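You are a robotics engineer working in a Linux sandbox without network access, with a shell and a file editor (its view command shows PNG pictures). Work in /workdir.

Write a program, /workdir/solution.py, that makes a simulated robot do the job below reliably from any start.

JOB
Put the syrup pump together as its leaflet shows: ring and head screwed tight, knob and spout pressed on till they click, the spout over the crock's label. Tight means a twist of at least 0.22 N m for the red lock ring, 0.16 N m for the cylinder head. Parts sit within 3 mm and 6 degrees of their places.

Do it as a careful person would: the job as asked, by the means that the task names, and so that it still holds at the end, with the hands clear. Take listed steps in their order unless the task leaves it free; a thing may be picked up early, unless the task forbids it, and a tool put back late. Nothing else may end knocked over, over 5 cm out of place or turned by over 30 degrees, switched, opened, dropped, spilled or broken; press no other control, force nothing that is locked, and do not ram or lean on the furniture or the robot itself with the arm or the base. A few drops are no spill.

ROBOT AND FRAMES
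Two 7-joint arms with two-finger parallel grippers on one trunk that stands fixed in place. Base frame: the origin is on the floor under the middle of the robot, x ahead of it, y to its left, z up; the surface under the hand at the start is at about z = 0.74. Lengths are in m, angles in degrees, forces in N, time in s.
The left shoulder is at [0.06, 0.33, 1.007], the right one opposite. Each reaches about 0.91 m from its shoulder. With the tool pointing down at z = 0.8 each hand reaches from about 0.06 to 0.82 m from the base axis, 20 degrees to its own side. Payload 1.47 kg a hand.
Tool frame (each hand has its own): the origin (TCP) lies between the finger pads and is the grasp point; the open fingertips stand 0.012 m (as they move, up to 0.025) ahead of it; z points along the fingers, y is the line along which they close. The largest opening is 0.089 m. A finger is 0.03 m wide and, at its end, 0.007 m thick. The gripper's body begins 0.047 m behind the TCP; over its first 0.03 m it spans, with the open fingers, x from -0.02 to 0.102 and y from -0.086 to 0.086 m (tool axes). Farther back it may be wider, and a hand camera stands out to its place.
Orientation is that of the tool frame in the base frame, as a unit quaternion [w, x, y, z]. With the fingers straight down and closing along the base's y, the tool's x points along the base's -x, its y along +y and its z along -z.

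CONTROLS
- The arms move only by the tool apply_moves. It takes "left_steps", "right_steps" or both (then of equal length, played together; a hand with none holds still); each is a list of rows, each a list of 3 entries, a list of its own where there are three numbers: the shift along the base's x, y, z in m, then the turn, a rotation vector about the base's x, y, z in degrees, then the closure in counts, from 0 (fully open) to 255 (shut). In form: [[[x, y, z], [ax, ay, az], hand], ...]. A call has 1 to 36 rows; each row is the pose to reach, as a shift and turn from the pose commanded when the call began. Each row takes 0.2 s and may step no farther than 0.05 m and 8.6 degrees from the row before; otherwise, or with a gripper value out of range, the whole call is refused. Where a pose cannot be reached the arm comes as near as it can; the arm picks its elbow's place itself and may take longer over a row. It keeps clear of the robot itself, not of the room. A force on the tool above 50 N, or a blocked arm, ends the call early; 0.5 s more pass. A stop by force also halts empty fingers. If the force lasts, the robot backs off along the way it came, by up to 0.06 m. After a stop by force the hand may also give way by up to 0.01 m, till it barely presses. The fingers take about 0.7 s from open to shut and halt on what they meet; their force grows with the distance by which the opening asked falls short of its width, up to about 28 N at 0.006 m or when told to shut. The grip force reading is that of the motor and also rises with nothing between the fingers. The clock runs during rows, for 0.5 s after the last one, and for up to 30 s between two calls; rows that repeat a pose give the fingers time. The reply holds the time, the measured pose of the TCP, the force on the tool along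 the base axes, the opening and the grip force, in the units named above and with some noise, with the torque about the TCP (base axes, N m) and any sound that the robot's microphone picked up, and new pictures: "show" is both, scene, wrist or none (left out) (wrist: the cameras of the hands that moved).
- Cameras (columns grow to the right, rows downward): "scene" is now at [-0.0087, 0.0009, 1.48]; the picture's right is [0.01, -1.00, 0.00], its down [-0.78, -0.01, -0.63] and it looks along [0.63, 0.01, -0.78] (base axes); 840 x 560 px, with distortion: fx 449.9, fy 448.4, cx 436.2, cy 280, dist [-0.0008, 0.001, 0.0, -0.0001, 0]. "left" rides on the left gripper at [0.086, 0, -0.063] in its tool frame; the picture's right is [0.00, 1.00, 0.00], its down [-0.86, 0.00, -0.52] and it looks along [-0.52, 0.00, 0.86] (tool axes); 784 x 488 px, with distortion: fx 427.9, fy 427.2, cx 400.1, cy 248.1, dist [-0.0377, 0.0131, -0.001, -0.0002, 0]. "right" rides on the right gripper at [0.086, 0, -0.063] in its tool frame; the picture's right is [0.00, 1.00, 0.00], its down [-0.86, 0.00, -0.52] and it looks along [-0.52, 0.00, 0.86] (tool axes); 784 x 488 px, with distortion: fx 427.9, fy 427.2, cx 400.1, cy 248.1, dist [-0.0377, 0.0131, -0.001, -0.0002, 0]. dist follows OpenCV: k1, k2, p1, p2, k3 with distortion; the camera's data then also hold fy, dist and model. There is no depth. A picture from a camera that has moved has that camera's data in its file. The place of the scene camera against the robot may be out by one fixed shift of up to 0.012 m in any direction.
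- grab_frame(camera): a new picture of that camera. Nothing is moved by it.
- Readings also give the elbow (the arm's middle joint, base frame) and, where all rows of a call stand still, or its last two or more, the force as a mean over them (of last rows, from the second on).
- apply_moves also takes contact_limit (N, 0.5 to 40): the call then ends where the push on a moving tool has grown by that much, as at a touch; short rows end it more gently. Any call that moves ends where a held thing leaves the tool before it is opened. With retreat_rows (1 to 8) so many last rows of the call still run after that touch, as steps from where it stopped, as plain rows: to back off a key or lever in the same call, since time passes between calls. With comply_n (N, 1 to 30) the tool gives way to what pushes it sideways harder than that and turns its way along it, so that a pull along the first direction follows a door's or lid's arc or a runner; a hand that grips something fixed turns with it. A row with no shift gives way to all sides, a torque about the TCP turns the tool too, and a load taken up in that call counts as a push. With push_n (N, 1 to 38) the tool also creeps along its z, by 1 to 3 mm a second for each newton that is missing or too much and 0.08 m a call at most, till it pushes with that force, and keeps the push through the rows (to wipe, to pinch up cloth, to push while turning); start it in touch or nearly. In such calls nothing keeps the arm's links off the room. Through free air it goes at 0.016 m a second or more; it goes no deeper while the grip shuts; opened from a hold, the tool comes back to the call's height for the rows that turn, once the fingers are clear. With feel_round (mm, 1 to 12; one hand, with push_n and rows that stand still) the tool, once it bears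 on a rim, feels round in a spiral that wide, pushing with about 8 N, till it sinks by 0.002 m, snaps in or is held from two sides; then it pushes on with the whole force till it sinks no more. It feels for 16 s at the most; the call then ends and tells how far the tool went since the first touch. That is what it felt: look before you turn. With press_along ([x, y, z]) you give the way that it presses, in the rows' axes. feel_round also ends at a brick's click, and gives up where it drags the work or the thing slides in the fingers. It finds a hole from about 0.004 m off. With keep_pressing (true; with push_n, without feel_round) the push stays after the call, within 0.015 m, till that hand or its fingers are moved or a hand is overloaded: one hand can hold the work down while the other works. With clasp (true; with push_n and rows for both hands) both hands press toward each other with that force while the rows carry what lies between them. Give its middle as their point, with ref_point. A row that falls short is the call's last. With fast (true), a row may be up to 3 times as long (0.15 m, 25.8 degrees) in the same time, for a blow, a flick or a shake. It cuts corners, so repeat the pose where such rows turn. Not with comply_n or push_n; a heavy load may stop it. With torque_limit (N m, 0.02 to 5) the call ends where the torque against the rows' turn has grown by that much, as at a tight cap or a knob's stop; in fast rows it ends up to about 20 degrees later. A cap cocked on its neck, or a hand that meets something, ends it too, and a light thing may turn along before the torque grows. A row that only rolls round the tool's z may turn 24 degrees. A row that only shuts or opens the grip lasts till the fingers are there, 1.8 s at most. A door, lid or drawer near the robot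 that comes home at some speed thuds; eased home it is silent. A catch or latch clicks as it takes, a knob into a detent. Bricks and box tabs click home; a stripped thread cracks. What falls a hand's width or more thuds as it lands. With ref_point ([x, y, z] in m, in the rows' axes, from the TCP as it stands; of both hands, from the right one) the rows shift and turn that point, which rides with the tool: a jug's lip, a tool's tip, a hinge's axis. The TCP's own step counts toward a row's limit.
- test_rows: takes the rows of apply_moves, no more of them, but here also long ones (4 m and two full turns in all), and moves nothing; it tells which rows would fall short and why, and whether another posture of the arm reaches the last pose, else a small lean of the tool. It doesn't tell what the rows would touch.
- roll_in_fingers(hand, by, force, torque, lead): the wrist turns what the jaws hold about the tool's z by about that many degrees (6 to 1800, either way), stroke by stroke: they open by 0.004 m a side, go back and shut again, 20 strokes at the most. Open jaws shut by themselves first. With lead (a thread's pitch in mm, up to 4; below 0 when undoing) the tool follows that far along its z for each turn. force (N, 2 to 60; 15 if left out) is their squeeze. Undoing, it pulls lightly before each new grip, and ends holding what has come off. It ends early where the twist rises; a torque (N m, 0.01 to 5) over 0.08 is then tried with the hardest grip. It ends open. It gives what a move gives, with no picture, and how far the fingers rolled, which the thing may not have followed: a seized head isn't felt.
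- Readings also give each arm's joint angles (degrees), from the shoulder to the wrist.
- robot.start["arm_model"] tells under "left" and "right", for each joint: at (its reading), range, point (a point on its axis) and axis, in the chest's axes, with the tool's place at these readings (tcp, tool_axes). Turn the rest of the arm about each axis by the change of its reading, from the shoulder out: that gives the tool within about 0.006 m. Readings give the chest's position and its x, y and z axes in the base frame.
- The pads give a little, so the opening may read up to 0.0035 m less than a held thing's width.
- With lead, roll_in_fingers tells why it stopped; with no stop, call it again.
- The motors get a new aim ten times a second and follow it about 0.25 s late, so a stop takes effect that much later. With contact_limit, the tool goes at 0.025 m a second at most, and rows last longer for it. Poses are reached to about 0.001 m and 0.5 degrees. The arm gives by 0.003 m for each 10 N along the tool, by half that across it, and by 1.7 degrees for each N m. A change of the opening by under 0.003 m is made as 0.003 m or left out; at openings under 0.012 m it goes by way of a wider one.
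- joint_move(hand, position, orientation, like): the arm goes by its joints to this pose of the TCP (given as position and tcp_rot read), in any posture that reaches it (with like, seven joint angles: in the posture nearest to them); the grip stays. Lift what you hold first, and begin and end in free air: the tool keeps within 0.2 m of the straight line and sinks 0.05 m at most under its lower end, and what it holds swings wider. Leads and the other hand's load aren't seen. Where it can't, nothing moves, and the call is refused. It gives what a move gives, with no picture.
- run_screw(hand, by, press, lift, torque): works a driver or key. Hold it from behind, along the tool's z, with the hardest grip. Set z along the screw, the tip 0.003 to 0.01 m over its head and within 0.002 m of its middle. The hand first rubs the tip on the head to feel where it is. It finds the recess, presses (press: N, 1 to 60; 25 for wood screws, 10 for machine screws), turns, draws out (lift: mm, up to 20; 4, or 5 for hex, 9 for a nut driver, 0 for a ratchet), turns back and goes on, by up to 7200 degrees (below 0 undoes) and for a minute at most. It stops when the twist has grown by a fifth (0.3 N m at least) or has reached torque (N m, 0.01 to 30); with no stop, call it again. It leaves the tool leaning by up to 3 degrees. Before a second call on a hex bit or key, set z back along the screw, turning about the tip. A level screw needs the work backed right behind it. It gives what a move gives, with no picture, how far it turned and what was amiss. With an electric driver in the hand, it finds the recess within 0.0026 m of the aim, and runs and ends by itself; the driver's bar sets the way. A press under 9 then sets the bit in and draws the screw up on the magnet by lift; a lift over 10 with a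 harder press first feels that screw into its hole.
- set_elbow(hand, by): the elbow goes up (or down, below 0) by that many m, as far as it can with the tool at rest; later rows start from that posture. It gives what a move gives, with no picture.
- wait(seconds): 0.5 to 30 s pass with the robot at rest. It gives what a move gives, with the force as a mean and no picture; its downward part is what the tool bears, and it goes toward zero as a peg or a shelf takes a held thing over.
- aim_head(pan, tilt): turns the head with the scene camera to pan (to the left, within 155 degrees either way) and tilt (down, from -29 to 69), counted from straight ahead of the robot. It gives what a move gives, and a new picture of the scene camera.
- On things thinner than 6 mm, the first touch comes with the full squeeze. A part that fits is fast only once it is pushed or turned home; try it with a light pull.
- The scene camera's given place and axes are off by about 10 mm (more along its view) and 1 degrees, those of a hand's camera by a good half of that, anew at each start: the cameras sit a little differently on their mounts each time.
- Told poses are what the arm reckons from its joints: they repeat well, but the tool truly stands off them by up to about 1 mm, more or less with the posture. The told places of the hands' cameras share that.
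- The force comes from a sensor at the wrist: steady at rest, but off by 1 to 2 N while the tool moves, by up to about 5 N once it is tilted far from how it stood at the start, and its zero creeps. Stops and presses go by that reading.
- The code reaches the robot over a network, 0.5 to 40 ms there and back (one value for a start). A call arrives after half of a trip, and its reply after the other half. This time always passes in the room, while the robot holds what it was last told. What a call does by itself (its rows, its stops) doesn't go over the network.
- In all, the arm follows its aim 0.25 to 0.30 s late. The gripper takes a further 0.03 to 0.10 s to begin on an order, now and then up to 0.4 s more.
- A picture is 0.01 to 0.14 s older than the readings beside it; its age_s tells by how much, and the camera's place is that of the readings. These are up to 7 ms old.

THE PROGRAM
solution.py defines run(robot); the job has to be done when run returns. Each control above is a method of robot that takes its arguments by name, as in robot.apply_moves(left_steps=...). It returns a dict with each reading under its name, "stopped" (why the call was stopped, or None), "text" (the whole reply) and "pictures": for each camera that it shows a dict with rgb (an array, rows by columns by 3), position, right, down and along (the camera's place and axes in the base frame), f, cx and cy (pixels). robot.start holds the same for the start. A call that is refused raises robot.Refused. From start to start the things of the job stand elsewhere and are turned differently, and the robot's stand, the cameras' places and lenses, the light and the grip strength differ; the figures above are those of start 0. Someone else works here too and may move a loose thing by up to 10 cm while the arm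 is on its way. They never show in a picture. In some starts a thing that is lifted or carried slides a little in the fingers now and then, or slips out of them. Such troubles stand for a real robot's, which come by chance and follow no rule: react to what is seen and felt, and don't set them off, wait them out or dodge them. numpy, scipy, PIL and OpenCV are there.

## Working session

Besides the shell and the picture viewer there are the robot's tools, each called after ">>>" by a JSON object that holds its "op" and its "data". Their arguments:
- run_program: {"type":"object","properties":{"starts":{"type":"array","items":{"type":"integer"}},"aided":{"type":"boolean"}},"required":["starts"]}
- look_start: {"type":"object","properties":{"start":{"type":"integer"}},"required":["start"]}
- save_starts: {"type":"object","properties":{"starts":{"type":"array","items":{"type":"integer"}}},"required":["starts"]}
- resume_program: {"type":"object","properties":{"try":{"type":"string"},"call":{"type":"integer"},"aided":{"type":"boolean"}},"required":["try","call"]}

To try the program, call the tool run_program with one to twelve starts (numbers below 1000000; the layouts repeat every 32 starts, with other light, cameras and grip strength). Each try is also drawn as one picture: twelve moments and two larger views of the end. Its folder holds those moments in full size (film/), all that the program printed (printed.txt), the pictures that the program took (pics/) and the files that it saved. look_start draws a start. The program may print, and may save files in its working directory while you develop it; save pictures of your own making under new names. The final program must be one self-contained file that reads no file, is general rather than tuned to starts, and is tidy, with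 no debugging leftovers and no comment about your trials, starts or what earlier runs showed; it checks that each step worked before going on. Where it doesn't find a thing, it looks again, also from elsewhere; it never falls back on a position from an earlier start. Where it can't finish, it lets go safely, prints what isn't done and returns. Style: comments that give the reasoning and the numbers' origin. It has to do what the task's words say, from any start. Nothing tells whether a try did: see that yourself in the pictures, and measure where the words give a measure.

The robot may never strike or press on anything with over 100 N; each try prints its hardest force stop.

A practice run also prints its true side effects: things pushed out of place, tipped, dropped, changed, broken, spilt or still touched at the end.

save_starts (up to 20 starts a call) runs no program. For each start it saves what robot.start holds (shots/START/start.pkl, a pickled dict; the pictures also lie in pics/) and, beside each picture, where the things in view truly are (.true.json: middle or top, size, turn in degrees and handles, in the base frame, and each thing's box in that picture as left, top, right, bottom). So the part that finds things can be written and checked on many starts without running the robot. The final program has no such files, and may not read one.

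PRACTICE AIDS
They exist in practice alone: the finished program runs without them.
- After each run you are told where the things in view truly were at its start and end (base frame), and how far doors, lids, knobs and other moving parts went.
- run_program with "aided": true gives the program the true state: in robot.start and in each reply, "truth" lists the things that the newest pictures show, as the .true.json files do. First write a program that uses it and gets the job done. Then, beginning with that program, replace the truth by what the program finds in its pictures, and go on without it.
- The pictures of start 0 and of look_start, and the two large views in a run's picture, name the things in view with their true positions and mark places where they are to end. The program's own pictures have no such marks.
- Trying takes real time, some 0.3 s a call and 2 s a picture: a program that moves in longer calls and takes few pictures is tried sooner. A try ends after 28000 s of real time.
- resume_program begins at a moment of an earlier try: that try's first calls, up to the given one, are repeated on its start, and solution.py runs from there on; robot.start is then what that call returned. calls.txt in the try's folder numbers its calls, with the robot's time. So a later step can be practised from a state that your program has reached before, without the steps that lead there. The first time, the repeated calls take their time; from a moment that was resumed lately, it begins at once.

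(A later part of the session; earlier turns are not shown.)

>>> {"op": "run_program", "data": {"starts": [219,220,221,222,223,224,225,226,227,228,229,232], "aided": true}}

```text
start 219: the program ran to its end; ended at 2262 s after 1347 calls; force stops 0; side effects: none; picture: runs/051_start219/film.png
truly, at the start (base frame, m): syrup crock middle [0.694, -0.036, 0.79], turned -98.0 degrees; pump body middle [0.63, 0.095, 0.804], turned -93.0 degrees; crock cover middle [0.693, 0.225, 0.748], turned -93.0 degrees; large valve ball middle [0.561, -0.097, 0.749], turned 162.0 degrees; small valve ball middle [0.489, -0.066, 0.746], turned -169.0 degrees; pump spring middle [0.64, -0.368, 0.774], turned -88.0 degrees; plunger middle [0.634, -0.17, 0.795], turned -124.0 degrees; portion collar middle [0.546, -0.021, 0.746], turned 142.0 degrees; portion collar middle [0.431, -0.127, 0.746], turned -112.0 degrees; red lock ring middle [0.482, 0.113, 0.746], turned 135.0 degrees; cylinder head middle [0.509, 0.278, 0.748], turned 64.0 degrees; pump knob middle [0.613, -0.239, 0.761], turned 115.0 degrees; pump spout middle [0.591, -0.295, 0.775], turned -90.0 degrees; drying board middle [0.615, -0.23, 0.754], turned -90.0 degrees; crumb pan middle [0.5, -0.5, 0.749], turned -90.0 degrees; black roller middle [0.675, -0.406, 0.765], turned -90.0 degrees
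truly, at the end (base frame, m): syrup crock middle [0.666, 0.032, 0.79], turned -121.0 degrees; pump body middle [0.666, 0.033, 0.81], turned -121.0 degrees; crock cover middle [0.666, 0.032, 0.848], turned -121.0 degrees; plunger middle [0.7, 0.012, 0.887], turned -167.0 degrees; portion collar middle [0.7, 0.013, 0.898], turned -177.0 degrees; portion collar middle [0.701, 0.013, 0.886], turned 124.0 degrees; red lock ring middle [0.701, 0.013, 0.849], turned -155.0 degrees; cylinder head middle [0.701, 0.013, 0.872], turned 46.0 degrees; pump knob middle [0.7, 0.012, 0.937], turned -151.0 degrees; pump spout middle [0.595, 0.075, 0.885], turned -121.0 degrees; crumb pan middle [0.5, -0.5, 0.749], turned -90.0 degrees; brass thumb nut middle [0.48, -0.642, 0.748], turned -90.0 degrees; black thumb nut middle [0.615, 0.612, 0.822], turned -90.0 degrees; brass thumb nut middle [0.48, -0.704, 0.748], turned -90.0 degrees
spring: it doesn't go in
collar: it slipped out of the fingers
knob: stopped in row 8 (right hand): the arm was blocked; the commanded pose is now the measured one
spout: it slipped out of the fingers
spout: the fingers came down on something
spout: the fingers came down on something
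spout: the fingers came down on something
spout: the fingers came down on something
The pump is together.

start 220: the program ran to its end; ended at 1909 s after 1024 calls; force stops 0; side effects: none; picture: runs/051_start220/film.png
truly, at the start (base frame, m): syrup crock middle [0.68, 0.002, 0.79], turned 98.0 degrees; pump body middle [0.632, 0.143, 0.804], turned -90.0 degrees; crock cover middle [0.71, 0.268, 0.748], turned -92.0 degrees; large valve ball middle [0.531, -0.041, 0.749], turned 92.0 degrees; small valve ball middle [0.534, -0.149, 0.754], turned 1.0 degrees; pump spring middle [0.468, -0.035, 0.775], turned -55.0 degrees; plunger middle [0.634, -0.119, 0.795], turned 168.0 degrees; portion collar middle [0.836, -0.263, 0.746], turned 89.0 degrees; portion collar middle [0.459, -0.263, 0.746], turned 172.0 degrees; red lock ring middle [0.486, 0.048, 0.746], turned -118.0 degrees; cylinder head middle [0.566, 0.241, 0.748], turned 90.0 degrees; pump knob middle [0.897, -0.149, 0.753], turned -159.0 degrees; pump spout middle [0.591, -0.245, 0.775], turned -90.0 degrees; drying board middle [0.615, -0.18, 0.754], turned -90.0 degrees; crumb pan middle [0.5, -0.45, 0.749], turned -90.0 degrees
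truly, at the end (base frame, m): syrup crock middle [0.679, 0.002, 0.79], turned 98.0 degrees; pump body middle [0.679, 0.001, 0.81], turned 97.0 degrees; crock cover middle [0.679, 0.001, 0.848], turned 97.0 degrees; small valve ball middle [0.729, 0.007, 0.859], turned 9.0 degrees; plunger middle [0.639, -0.004, 0.887], turned 172.0 degrees; portion collar middle [0.639, -0.004, 0.898], turned 42.0 degrees; portion collar middle [0.64, -0.004, 0.886], turned -101.0 degrees; red lock ring middle [0.639, -0.004, 0.849], turned -107.0 degrees; cylinder head middle [0.639, -0.004, 0.872], turned 139.0 degrees; pump knob middle [0.639, -0.004, 0.937], turned 155.0 degrees; pump spout middle [0.761, 0.011, 0.885], turned 98.0 degrees; brass thumb nut middle [0.48, -0.592, 0.748], turned -90.0 degrees; crumb pan middle [0.5, -0.45, 0.749], turned -90.0 degrees; brass thumb nut middle [0.48, -0.654, 0.748], turned -90.0 degrees; green nozzle cap middle [0.48, -0.716, 0.75], turned -90.0 degrees; black thumb nut middle [0.615, 0.662, 0.822], turned -90.0 degrees
collar: it slipped out of the fingers
spout: it slipped out of the fingers
The pump is together.

start 221: the program ran to its end; ended at 2128 s after 1151 calls; force stops 0; side effects: sp collar0 on the floor; picture: runs/051_start221/film.png
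truly, at the start (base frame, m): syrup crock middle [0.668, 0.002, 0.79], turned -86.0 degrees; pump body middle [0.563, 0.132, 0.804], turned -95.0 degrees; crock cover middle [0.636, 0.281, 0.748], turned -104.0 degrees; large valve ball middle [0.513, 0.013, 0.749], turned -97.0 degrees; small valve ball middle [0.698, -0.115, 0.754], turned 125.0 degrees; pump spring middle [0.69, -0.212, 0.783], turned 0.0 degrees; plunger middle [0.482, -0.32, 0.787], turned 21.0 degrees; portion collar middle [0.451, 0.148, 0.746], turned -7.0 degrees; portion collar middle [0.51, -0.076, 0.752], turned -76.0 degrees; red lock ring middle [0.423, -0.019, 0.746], turned 126.0 degrees; cylinder head middle [0.453, 0.292, 0.748], turned -29.0 degrees; pump knob middle [0.713, -0.292, 0.757], turned -98.0 degrees; pump spout middle [0.376, -0.131, 0.752], turned 17.0 degrees; drying board middle [0.565, -0.18, 0.754], turned -90.0 degrees; crumb pan middle [0.45, -0.45, 0.749], turned -90.0 degrees; black roller middle [0.625, -0.355, 0.765], turned -90.0 degrees
truly, at the end (base frame, m): syrup crock middle [0.665, 0.005, 0.79], turned -89.0 degrees; pump body middle [0.667, 0.007, 0.81], turned -89.0 degrees; crock cover middle [0.668, 0.007, 0.848], turned -89.0 degrees; plunger middle [0.708, 0.008, 0.888], turned -2.0 degrees; portion collar middle [0.51, -0.076, 0.752], turned -76.0 degrees; red lock ring middle [0.707, 0.008, 0.849], turned 42.0 degrees; cylinder head middle [0.707, 0.008, 0.872], turned -66.0 degrees; pump knob middle [0.713, -0.292, 0.757], turned -98.0 degrees; pump spout middle [0.376, -0.131, 0.752], turned 17.0 degrees; crumb pan middle [0.45, -0.45, 0.749], turned -90.0 degrees; black roller middle [0.625, -0.355, 0.765], turned -90.0 degrees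; brass thumb nut middle [0.43, -0.592, 0.748], turned -90.0 degrees; red roller middle [0.625, -0.417, 0.765], turned -90.0 degrees; drying board middle [0.565, -0.18, 0.754], turned -90.0 degrees; black roller middle [0.625, -0.479, 0.765], turned -90.0 degrees; roller cradle middle [0.625, -0.448, 0.755], turned -90.0 degrees
collar: it slipped out of the fingers
collar: no hand can get at it

start 222: the program ran to its end; ended at 1792 s after 1000 calls; force stops 0; side effects: none; picture: runs/051_start222/film.png
truly, at the start (base frame, m): syrup crock middle [0.57, 0.11, 0.79], turned -90.0 degrees; pump body middle [0.581, 0.226, 0.804], turned -91.0 degrees; crock cover middle [0.645, 0.387, 0.748], turned -89.0 degrees; large valve ball middle [0.385, 0.177, 0.749], turned 38.0 degrees; pump spring middle [0.408, -0.184, 0.754], turned 92.0 degrees; plunger middle [0.522, -0.19, 0.795], turned -35.0 degrees; portion collar middle [0.599, -0.01, 0.754], turned 144.0 degrees; portion collar middle [0.599, -0.075, 0.754], turned -166.0 degrees; red lock ring middle [0.386, -0.096, 0.746], turned 162.0 degrees; cylinder head middle [0.48, 0.389, 0.748], turned -45.0 degrees; pump knob middle [0.723, 0.03, 0.76], turned 2.0 degrees; pump spout middle [0.416, 0.087, 0.752], turned 98.0 degrees; drying board middle [0.577, -0.098, 0.754], turned -89.0 degrees; black roller middle [0.625, -0.255, 0.765], turned -90.0 degrees; crumb pan middle [0.45, -0.35, 0.749], turned -90.0 degrees; red roller middle [0.625, -0.317, 0.765], turned -90.0 degrees
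truly, at the end (base frame, m): syrup crock middle [0.594, 0.256, 0.79], turned -67.0 degrees; pump body middle [0.592, 0.256, 0.81], turned -66.0 degrees; crock cover middle [0.593, 0.256, 0.848], turned -67.0 degrees; plunger middle [0.629, 0.271, 0.887], turned 53.0 degrees; portion collar middle [0.629, 0.271, 0.886], turned 124.0 degrees; portion collar middle [0.629, 0.271, 0.898], turned 122.0 degrees; red lock ring middle [0.629, 0.272, 0.849], turned -56.0 degrees; cylinder head middle [0.629, 0.272, 0.872], turned 11.0 degrees; pump knob middle [0.629, 0.271, 0.937], turned -48.0 degrees; pump spout middle [0.517, 0.223, 0.885], turned -66.0 degrees; brass thumb nut middle [0.43, -0.492, 0.748], turned -90.0 degrees; brass thumb nut middle [0.43, -0.554, 0.748], turned -90.0 degrees; green nozzle cap middle [0.43, -0.616, 0.75], turned -90.0 degrees; batter nozzle middle [0.43, -0.685, 0.769], turned -90.0 degrees; crumb pan middle [0.45, -0.35, 0.749], turned -90.0 degrees; nozzle holder middle [0.43, -0.685, 0.753], turned -90.0 degrees
collar: it slipped out of the fingers
spout: it slipped out of the fingers
spout: stopped in row 12 (left hand): the arm was blocked (forearm on something outside); the commanded pose is now the measured one
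spout: it slipped out of the fingers
The pump is together.

start 223: the program ran to its end; ended at 1502 s after 913 calls; force stops 0; side effects: none; picture: runs/051_start223/film.png
truly, at the start (base frame, m): syrup crock middle [0.444, 0.15, 0.79], turned 82.0 degrees; pump body middle [0.526, 0.291, 0.804], turned -77.0 degrees; crock cover middle [0.558, 0.459, 0.748], turned -98.0 degrees; large valve ball middle [0.346, -0.081, 0.749], turned 176.0 degrees; small valve ball middle [0.711, -0.01, 0.746], turned 163.0 degrees; pump spring middle [0.572, 0.106, 0.775], turned -36.0 degrees; plunger middle [0.35, 0.039, 0.787], turned 60.0 degrees; portion collar middle [0.677, 0.247, 0.746], turned -46.0 degrees; portion collar middle [0.552, 0.04, 0.754], turned -105.0 degrees; red lock ring middle [0.363, 0.268, 0.746], turned -104.0 degrees; cylinder head middle [0.369, 0.451, 0.748], turned 47.0 degrees; pump knob middle [0.694, 0.142, 0.753], turned 117.0 degrees; pump spout middle [0.491, -0.095, 0.775], turned -90.0 degrees; drying board middle [0.515, -0.03, 0.754], turned -90.0 degrees; black roller middle [0.575, -0.205, 0.765], turned -90.0 degrees; red roller middle [0.575, -0.267, 0.765], turned -90.0 degrees
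truly, at the end (base frame, m): syrup crock middle [0.444, 0.15, 0.79], turned 82.0 degrees; pump body middle [0.444, 0.151, 0.81], turned 82.0 degrees; crock cover middle [0.444, 0.151, 0.848], turned 82.0 degrees; plunger middle [0.404, 0.156, 0.887], turned 41.0 degrees; portion collar middle [0.404, 0.156, 0.886], turned 49.0 degrees; portion collar middle [0.405, 0.156, 0.898], turned -99.0 degrees; red lock ring middle [0.404, 0.156, 0.849], turned -25.0 degrees; cylinder head middle [0.404, 0.156, 0.872], turned 65.0 degrees; pump knob middle [0.404, 0.156, 0.937], turned 112.0 degrees; pump spout middle [0.526, 0.139, 0.885], turned 82.0 degrees; brass thumb nut middle [0.38, -0.504, 0.748], turned -90.0 degrees; green nozzle cap middle [0.38, -0.566, 0.75], turned -90.0 degrees; brass thumb nut middle [0.38, -0.442, 0.748], turned -90.0 degrees; batter nozzle middle [0.38, -0.635, 0.769], turned -90.0 degrees; nozzle holder middle [0.38, -0.635, 0.753], turned -90.0 degrees; roller frame middle [0.525, -0.56, 0.806], turned -90.0 degrees
collar: it slipped out of the fingers
spout: it slipped out of the fingers
The pump is together.

start 224: the program ran to its end; ended at 1670 s after 943 calls; force stops 0; side effects: none; picture: runs/051_start224/film.png
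truly, at the start (base frame, m): syrup crock middle [0.62, 0.049, 0.79], turned -91.0 degrees; pump body middle [0.591, 0.205, 0.804], turned -170.0 degrees; crock cover middle [0.727, 0.363, 0.748], turned 93.0 degrees; large valve ball middle [0.442, -0.09, 0.749], turned -80.0 degrees; small valve ball middle [0.662, -0.032, 0.754], turned -93.0 degrees; pump spring middle [0.693, 0.203, 0.775], turned -16.0 degrees; plunger middle [0.512, -0.048, 0.796], turned 54.0 degrees; portion collar middle [0.752, 0.01, 0.746], turned -135.0 degrees; portion collar middle [0.712, -0.224, 0.754], turned 59.0 degrees; red lock ring middle [0.467, 0.219, 0.746], turned 107.0 degrees; cylinder head middle [0.461, 0.059, 0.748], turned -23.0 degrees; pump knob middle [0.574, -0.099, 0.761], turned 107.0 degrees; pump spout middle [0.535, -0.257, 0.751], turned -162.0 degrees; drying board middle [0.615, -0.13, 0.754], turned -90.0 degrees
truly, at the end (base frame, m): syrup crock middle [0.544, 0.051, 0.79], turned -91.0 degrees; pump body middle [0.545, 0.05, 0.81], turned -92.0 degrees; crock cover middle [0.544, 0.051, 0.848], turned -92.0 degrees; plunger middle [0.585, 0.049, 0.887], turned 121.0 degrees; portion collar middle [0.585, 0.05, 0.886], turned -125.0 degrees; portion collar middle [0.585, 0.049, 0.898], turned -163.0 degrees; red lock ring middle [0.584, 0.049, 0.849], turned -2.0 degrees; cylinder head middle [0.584, 0.049, 0.872], turned -130.0 degrees; pump knob middle [0.585, 0.049, 0.937], turned 174.0 degrees; pump spout middle [0.462, 0.053, 0.885], turned -92.0 degrees; brass thumb nut middle [0.48, -0.542, 0.748], turned -90.0 degrees; brass thumb nut middle [0.48, -0.604, 0.748], turned -90.0 degrees; crumb pan middle [0.5, -0.4, 0.749], turned -90.0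 degrees; green nozzle cap middle [0.48, -0.666, 0.75], turned -90.0 degrees; batter nozzle middle [0.48, -0.735, 0.769], turned -90.0 degrees; nozzle holder middle [0.48, -0.735, 0.753], turned -90.0 degrees
collar: it slipped out of the fingers
spout: it slipped out of the fingers
The pump is together.

start 225: the program ran to its end; ended at 1657 s after 951 calls; force stops 0; side effects: none; picture: runs/051_start225/film.png
truly, at the start (base frame, m): syrup crock middle [0.54, -0.002, 0.79], turned -81.0 degrees; pump body middle [0.473, 0.159, 0.804], turned -97.0 degrees; crock cover middle [0.645, 0.323, 0.748], turned 85.0 degrees; large valve ball middle [0.441, -0.214, 0.757], turned -90.0 degrees; small valve ball middle [0.527, -0.252, 0.754], turned 162.0 degrees; pump spring middle [0.71, -0.037, 0.775], turned -35.0 degrees; plunger middle [0.677, -0.167, 0.795], turned 88.0 degrees; portion collar middle [0.603, -0.265, 0.754], turned 158.0 degrees; portion collar middle [0.489, -0.14, 0.754], turned -114.0 degrees; red lock ring middle [0.387, 0.025, 0.746], turned -19.0 degrees; cylinder head middle [0.427, 0.306, 0.748], turned -114.0 degrees; pump knob middle [0.69, 0.086, 0.753], turned 70.0 degrees; pump spout middle [0.366, -0.123, 0.752], turned 3.0 degrees; drying board middle [0.565, -0.18, 0.754], turned -90.0 degrees; black roller middle [0.625, -0.355, 0.765], turned -90.0 degrees; crumb pan middle [0.45, -0.45, 0.749], turned -90.0 degrees
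truly, at the end (base frame, m): syrup crock middle [0.541, -0.002, 0.79], turned -81.0 degrees; pump body middle [0.541, -0.001, 0.81], turned -82.0 degrees; crock cover middle [0.541, -0.002, 0.848], turned -82.0 degrees; small valve ball middle [0.492, -0.007, 0.859], turned 65.0 degrees; plunger middle [0.58, 0.005, 0.887], turned -9.0 degrees; portion collar middle [0.581, 0.005, 0.898], turned 118.0 degrees; portion collar middle [0.581, 0.005, 0.886], turned -110.0 degrees; red lock ring middle [0.581, 0.004, 0.849], turned -59.0 degrees; cylinder head middle [0.581, 0.004, 0.872], turned 170.0 degrees; pump knob middle [0.58, 0.005, 0.937], turned 17.0 degrees; pump spout middle [0.46, -0.012, 0.885], turned -82.0 degrees; brass thumb nut middle [0.43, -0.592, 0.748], turned -90.0 degrees; crumb pan middle [0.45, -0.45, 0.749], turned -90.0 degrees; brass thumb nut middle [0.43, -0.654, 0.748], turned -90.0 degrees; black thumb nut middle [0.565, 0.662, 0.822], turned -90.0 degrees; green nozzle cap middle [0.43, -0.716, 0.75], turned -90.0 degrees
collar: it slipped out of the fingers
spout: it slipped out of the fingers
The pump is together.

start 226: the program ran to its end; ended at 1546 s after 883 calls; force stops 0; side effects: none; picture: runs/051_start226/film.png
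truly, at the start (base frame, m): syrup crock middle [0.518, -0.029, 0.79], turned -92.0 degrees; pump body middle [0.622, 0.099, 0.804], turned -91.0 degrees; crock cover middle [0.569, 0.25, 0.748], turned -75.0 degrees; large valve ball middle [0.666, 0.005, 0.749], turned 122.0 degrees; small valve ball middle [0.335, -0.163, 0.746], turned 23.0 degrees; pump spring middle [0.488, -0.287, 0.783], turned 176.0 degrees; plunger middle [0.439, -0.316, 0.795], turned 90.0 degrees; portion collar middle [0.357, -0.083, 0.746], turned -176.0 degrees; portion collar middle [0.607, -0.222, 0.754], turned 145.0 degrees; red lock ring middle [0.381, 0.094, 0.746], turned 27.0 degrees; cylinder head middle [0.384, 0.236, 0.748], turned 34.0 degrees; pump knob middle [0.372, -0.018, 0.753], turned 126.0 degrees; pump spout middle [0.686, -0.113, 0.752], turned 14.0 degrees; drying board middle [0.515, -0.23, 0.754], turned -90.0 degrees; black roller middle [0.575, -0.405, 0.765], turned -90.0 degrees; red roller middle [0.575, -0.467, 0.765], turned -90.0 degrees
truly, at the end (base frame, m): syrup crock middle [0.515, -0.03, 0.79], turned -93.0 degrees; pump body middle [0.516, -0.03, 0.81], turned -94.0 degrees; crock cover middle [0.516, -0.029, 0.848], turned -94.0 degrees; large valve ball middle [0.555, -0.033, 0.771], turned -138.0 degrees; small valve ball middle [0.465, -0.027, 0.859], turned -161.0 degrees; plunger middle [0.555, -0.033, 0.887], turned -98.0 degrees; portion collar middle [0.556, -0.033, 0.898], turned 15.0 degrees; portion collar middle [0.556, -0.033, 0.886], turned 175.0 degrees; red lock ring middle [0.555, -0.033, 0.849], turned -43.0 degrees; cylinder head middle [0.555, -0.033, 0.872], turned 166.0 degrees; pump knob middle [0.555, -0.033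, 0.937], turned -64.0 degrees; pump spout middle [0.832, -0.45, 0.752], turned 47.0 degrees; red roller middle [0.575, -0.467, 0.765], turned -90.0 degrees; black roller middle [0.575, -0.529, 0.765], turned -90.0 degrees; black roller middle [0.575, -0.405, 0.765], turned -90.0 degrees; roller unit leaflet middle [0.819, -0.76, 0.873], turned -90.0 degrees
collar: it slipped out of the fingers
spout: it slipped out of the fingers
spout: no hand can get at it

start 227: the program ran to its end; ended at 2067 s after 1115 calls; force stops 0; side effects: sp collar1 on the floor; picture: runs/051_start227/film.png
truly, at the start (base frame, m): syrup crock middle [0.59, 0.149, 0.79], turned -95.0 degrees; pump body middle [0.651, 0.276, 0.804], turned 98.0 degrees; crock cover middle [0.639, 0.426, 0.748], turned -95.0 degrees; large valve ball middle [0.489, 0.0, 0.757], turned -70.0 degrees; small valve ball middle [0.474, 0.09, 0.746], turned -173.0 degrees; pump spring middle [0.736, -0.051, 0.775], turned 103.0 degrees; plunger middle [0.693, -0.107, 0.795], turned -13.0 degrees; portion collar middle [0.381, 0.06, 0.746], turned -151.0 degrees; portion collar middle [0.66, -0.043, 0.754], turned -95.0 degrees; red lock ring middle [0.467, 0.258, 0.746], turned 11.0 degrees; cylinder head middle [0.412, 0.339, 0.748], turned -102.0 degrees; pump knob middle [0.718, 0.012, 0.753], turned -45.0 degrees; pump spout middle [0.535, -0.107, 0.775], turned -90.0 degrees; drying board middle [0.558, -0.042, 0.754], turned -89.0 degrees; black roller middle [0.625, -0.205, 0.765], turned -90.0 degrees; crumb pan middle [0.45, -0.3, 0.749], turned -90.0 degrees
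truly, at the end (base frame, m): syrup crock middle [0.593, 0.148, 0.79], turned -96.0 degrees; pump body middle [0.594, 0.148, 0.81], turned -97.0 degrees; crock cover middle [0.594, 0.147, 0.848], turned -97.0 degrees; plunger middle [0.634, 0.143, 0.887], turned 98.0 degrees; portion collar middle [0.381, 0.06, 0.746], turned -151.0 degrees; red lock ring middle [0.634, 0.143, 0.849], turned -69.0 degrees; cylinder head middle [0.634, 0.143, 0.872], turned -158.0 degrees; pump knob middle [0.718, 0.012, 0.753], turned -45.0 degrees; pump spout middle [0.535, -0.108, 0.775], turned -89.0 degrees; brass thumb nut middle [0.43, -0.504, 0.748], turned -90.0 degrees; green nozzle cap middle [0.43, -0.566, 0.75], turned -90.0 degrees; brass thumb nut middle [0.43, -0.442, 0.748], turned -90.0 degrees; batter nozzle middle [0.43, -0.635, 0.769], turned -90.0 degrees; nozzle holder middle [0.43, -0.635, 0.753], turned -90.0 degrees; blue spacer middle [0.415, -0.725, 0.756], turned -90.0 degrees; roller frame middle [0.575, -0.56, 0.806], turned -90.0 degrees
collar: it slipped out of the fingers
collar: no hand can get at it

start 228: the program ran to its end; ended at 3748 s after 1859 calls; force stops 0; side effects: none; picture: runs/051_start228/film.png
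truly, at the start (base frame, m): syrup crock middle [0.613, 0.068, 0.79], turned -89.0 degrees; pump body middle [0.72, 0.187, 0.804], turned -97.0 degrees; crock cover middle [0.595, 0.346, 0.748], turned -104.0 degrees; large valve ball middle [0.796, 0.056, 0.749], turned 49.0 degrees; small valve ball middle [0.671, -0.241, 0.746], turned 75.0 degrees; pump spring middle [0.443, 0.082, 0.775], turned 8.0 degrees; plunger middle [0.515, -0.166, 0.795], turned 3.0 degrees; portion collar middle [0.746, 0.045, 0.746], turned 118.0 degrees; portion collar middle [0.523, -0.235, 0.752], turned 95.0 degrees; red lock ring middle [0.426, 0.208, 0.746], turned 4.0 degrees; cylinder head middle [0.413, 0.312, 0.748], turned -142.0 degrees; pump knob middle [0.722, -0.133, 0.761], turned -138.0 degrees; pump spout middle [0.442, -0.121, 0.752], turned 26.0 degrees; drying board middle [0.615, -0.13, 0.754], turned -90.0 degrees; black roller middle [0.675, -0.305, 0.765], turned -90.0 degrees; crumb pan middle [0.5, -0.4, 0.749], turned -90.0 degrees
truly, at the end (base frame, m): syrup crock middle [0.548, 0.174, 0.79], turned -53.0 degrees; pump body middle [0.547, 0.175, 0.81], turned -52.0 degrees; crock cover middle [0.547, 0.174, 0.848], turned -52.0 degrees; plunger middle [0.579, 0.199, 0.887], turned -2.0 degrees; portion collar middle [0.579, 0.199, 0.886], turned -171.0 degrees; portion collar middle [0.579, 0.199, 0.898], turned -48.0 degrees; red lock ring middle [0.579, 0.199, 0.849], turned -31.0 degrees; cylinder head middle [0.579, 0.199, 0.872], turned 143.0 degrees; pump knob middle [0.579, 0.199, 0.937], turned -146.0 degrees; pump spout middle [0.482, 0.125, 0.885], turned -53.0 degrees; brass thumb nut middle [0.48, -0.542, 0.748], turned -90.0 degrees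; brass thumb nut middle [0.48, -0.604, 0.748], turned -90.0 degrees; crumb pan middle [0.5, -0.4, 0.749], turned -90.0 degrees; green nozzle cap middle [0.48, -0.666, 0.75], turned -90.0 degrees; batter nozzle middle [0.48, -0.735, 0.769], turned -90.0 degrees; nozzle holder middle [0.48, -0.735, 0.753], turned -90.0 degrees
small ball: no hand can get at it
collar: it slipped out of the fingers
spout: it slipped out of the fingers
spout: its place couldn't be made out
The pump is together.

start 229: the program ran to its end; ended at 1911 s after 1187 calls; force stops 0; side effects: none; picture: runs/051_start229/film.png
truly, at the start (base frame, m): syrup crock middle [0.57, 0.01, 0.79], turned -90.0 degrees; pump body middle [0.606, 0.139, 0.804], turned 71.0 degrees; crock cover middle [0.639, 0.292, 0.748], turned -98.0 degrees; large valve ball middle [0.597, -0.067, 0.749], turned 159.0 degrees; small valve ball middle [0.448, -0.034, 0.746], turned 122.0 degrees; pump spring middle [0.525, -0.166, 0.783], turned 130.0 degrees; plunger middle [0.697, 0.02, 0.787], turned 95.0 degrees; portion collar middle [0.661, -0.295, 0.746], turned -117.0 degrees; portion collar middle [0.399, -0.022, 0.746], turned -131.0 degrees; red lock ring middle [0.45, 0.181, 0.746], turned -77.0 degrees; cylinder head middle [0.446, 0.365, 0.748], turned 121.0 degrees; pump knob middle [0.439, 0.062, 0.753], turned 18.0 degrees; pump spout middle [0.541, -0.245, 0.775], turned -90.0 degrees; drying board middle [0.565, -0.18, 0.754], turned -90.0 degrees; black roller middle [0.625, -0.355, 0.765], turned -90.0 degrees; crumb pan middle [0.45, -0.45, 0.749], turned -90.0 degrees
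truly, at the end (base frame, m): syrup crock middle [0.499, 0.022, 0.79], turned -69.0 degrees; pump body middle [0.499, 0.022, 0.81], turned -69.0 degrees; crock cover middle [0.499, 0.022, 0.848], turned -68.0 degrees; small valve ball middle [0.452, 0.004, 0.859], turned -35.0 degrees; plunger middle [0.536, 0.036, 0.887], turned 160.0 degrees; portion collar middle [0.537, 0.037, 0.898], turned 42.0 degrees; portion collar middle [0.536, 0.036, 0.886], turned -143.0 degrees; red lock ring middle [0.536, 0.036, 0.849], turned 28.0 degrees; cylinder head middle [0.536, 0.036, 0.872], turned 1.0 degrees; pump knob middle [0.536, 0.036, 0.937], turned 28.0 degrees; pump spout middle [0.422, -0.008, 0.885], turned -69.0 degrees; brass thumb nut middle [0.43, -0.592, 0.748], turned -90.0 degrees; crumb pan middle [0.45, -0.45, 0.749], turned -90.0 degrees; brass thumb nut middle [0.43, -0.654, 0.748], turned -90.0 degrees; black thumb nut middle [0.565, 0.662, 0.822], turned -90.0 degrees; green nozzle cap middle [0.43, -0.716, 0.75], turned -90.0 degrees
pump body: it doesn't go into the crock
collar: it slipped out of the fingers
spout: it slipped out of the fingers
spout: it slipped out of the fingers
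The pump is together.

start 232: the program ran to its end; ended at 2320 s after 1313 calls; force stops 0; side effects: none; picture: runs/051_start232/film.png
truly, at the start (base frame, m): syrup crock middle [0.659, 0.147, 0.79], turned -88.0 degrees; pump body middle [0.696, 0.303, 0.804], turned -90.0 degrees; crock cover middle [0.684, 0.459, 0.748], turned -103.0 degrees; large valve ball middle [0.512, 0.213, 0.749], turned 165.0 degrees; pump spring middle [0.764, -0.162, 0.772], turned -30.0 degrees; plunger middle [0.785, 0.138, 0.787], turned -171.0 degrees; portion collar middle [0.496, -0.155, 0.746], turned 24.0 degrees; portion collar middle [0.488, -0.094, 0.746], turned -74.0 degrees; red lock ring middle [0.537, 0.324, 0.746], turned -154.0 degrees; cylinder head middle [0.527, 0.439, 0.748], turned -52.0 degrees; pump knob middle [0.494, 0.011, 0.753], turned 14.0 degrees; pump spout middle [0.641, -0.095, 0.775], turned -90.0 degrees; drying board middle [0.665, -0.03, 0.754], turned -90.0 degrees; crumb pan middle [0.55, -0.3, 0.749], turned -90.0 degrees
truly, at the end (base frame, m): syrup crock middle [0.624, 0.146, 0.79], turned -89.0 degrees; pump body middle [0.624, 0.146, 0.81], turned -88.0 degrees; crock cover middle [0.625, 0.145, 0.848], turned -88.0 degrees; plunger middle [0.664, 0.148, 0.887], turned -165.0 degrees; portion collar middle [0.664, 0.148, 0.898], turned 3.0 degrees; portion collar middle [0.664, 0.148, 0.886], turned -98.0 degrees; red lock ring middle [0.664, 0.148, 0.849], turned -58.0 degrees; cylinder head middle [0.664, 0.148, 0.872], turned -131.0 degrees; pump knob middle [0.664, 0.148, 0.937], turned 32.0 degrees; pump spout middle [0.542, 0.143, 0.885], turned -88.0 degrees; brass thumb nut middle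 [0.53, -0.504, 0.748], turned -90.0 degrees; green nozzle cap middle [0.53, -0.566, 0.75], turned -90.0 degrees; brass thumb nut middle [0.53, -0.442, 0.748], turned -90.0 degrees; batter nozzle middle [0.53, -0.635, 0.769], turned -90.0 degrees; nozzle holder middle [0.53, -0.635, 0.753], turned -90.0 degrees; blue spacer middle [0.515, -0.725, 0.756], turned -90.0 degrees
spring: the fingers came down on something
spring: the fingers came down on something
spring: the fingers came down on something
collar: it slipped out of the fingers
spout: it slipped out of the fingers
The pump is together.
```

```bash
cd /workdir && wc -l src/*.py && cat dev/mk.sh && ls runs | tail -15
```

```text
    13 src/00_head.py
    96 src/10_geom.py
   230 src/20_shapes.py
    70 src/25_parts.py
    47 src/28_hand.py
   260 src/30_view.py
   177 src/35_search.py
   417 src/40_bench.py
    83 src/50_chain.py
   314 src/55_arm.py
   121 src/60_grasp.py
   655 src/70_job.py
  2483 total
#!/bin/bash
# mk.sh final | mk.sh dev ["python statements"]
cd /workdir
if [ "$1" = final ]; then cat src/*.py > solution.py; else cat src/*.py dev/hook.py > solution.py; echo "$2" >> solution.py; fi
python -c "
import os; os.chdir('/tmp'); exec(open('/workdir/solution.py').read())"
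050_start216
050_start217
050_start218
051_start219
051_start220
051_start221
051_start222
051_start223
051_start224
051_start225
051_start226
051_start227
051_start228
051_start229
051_start232
```

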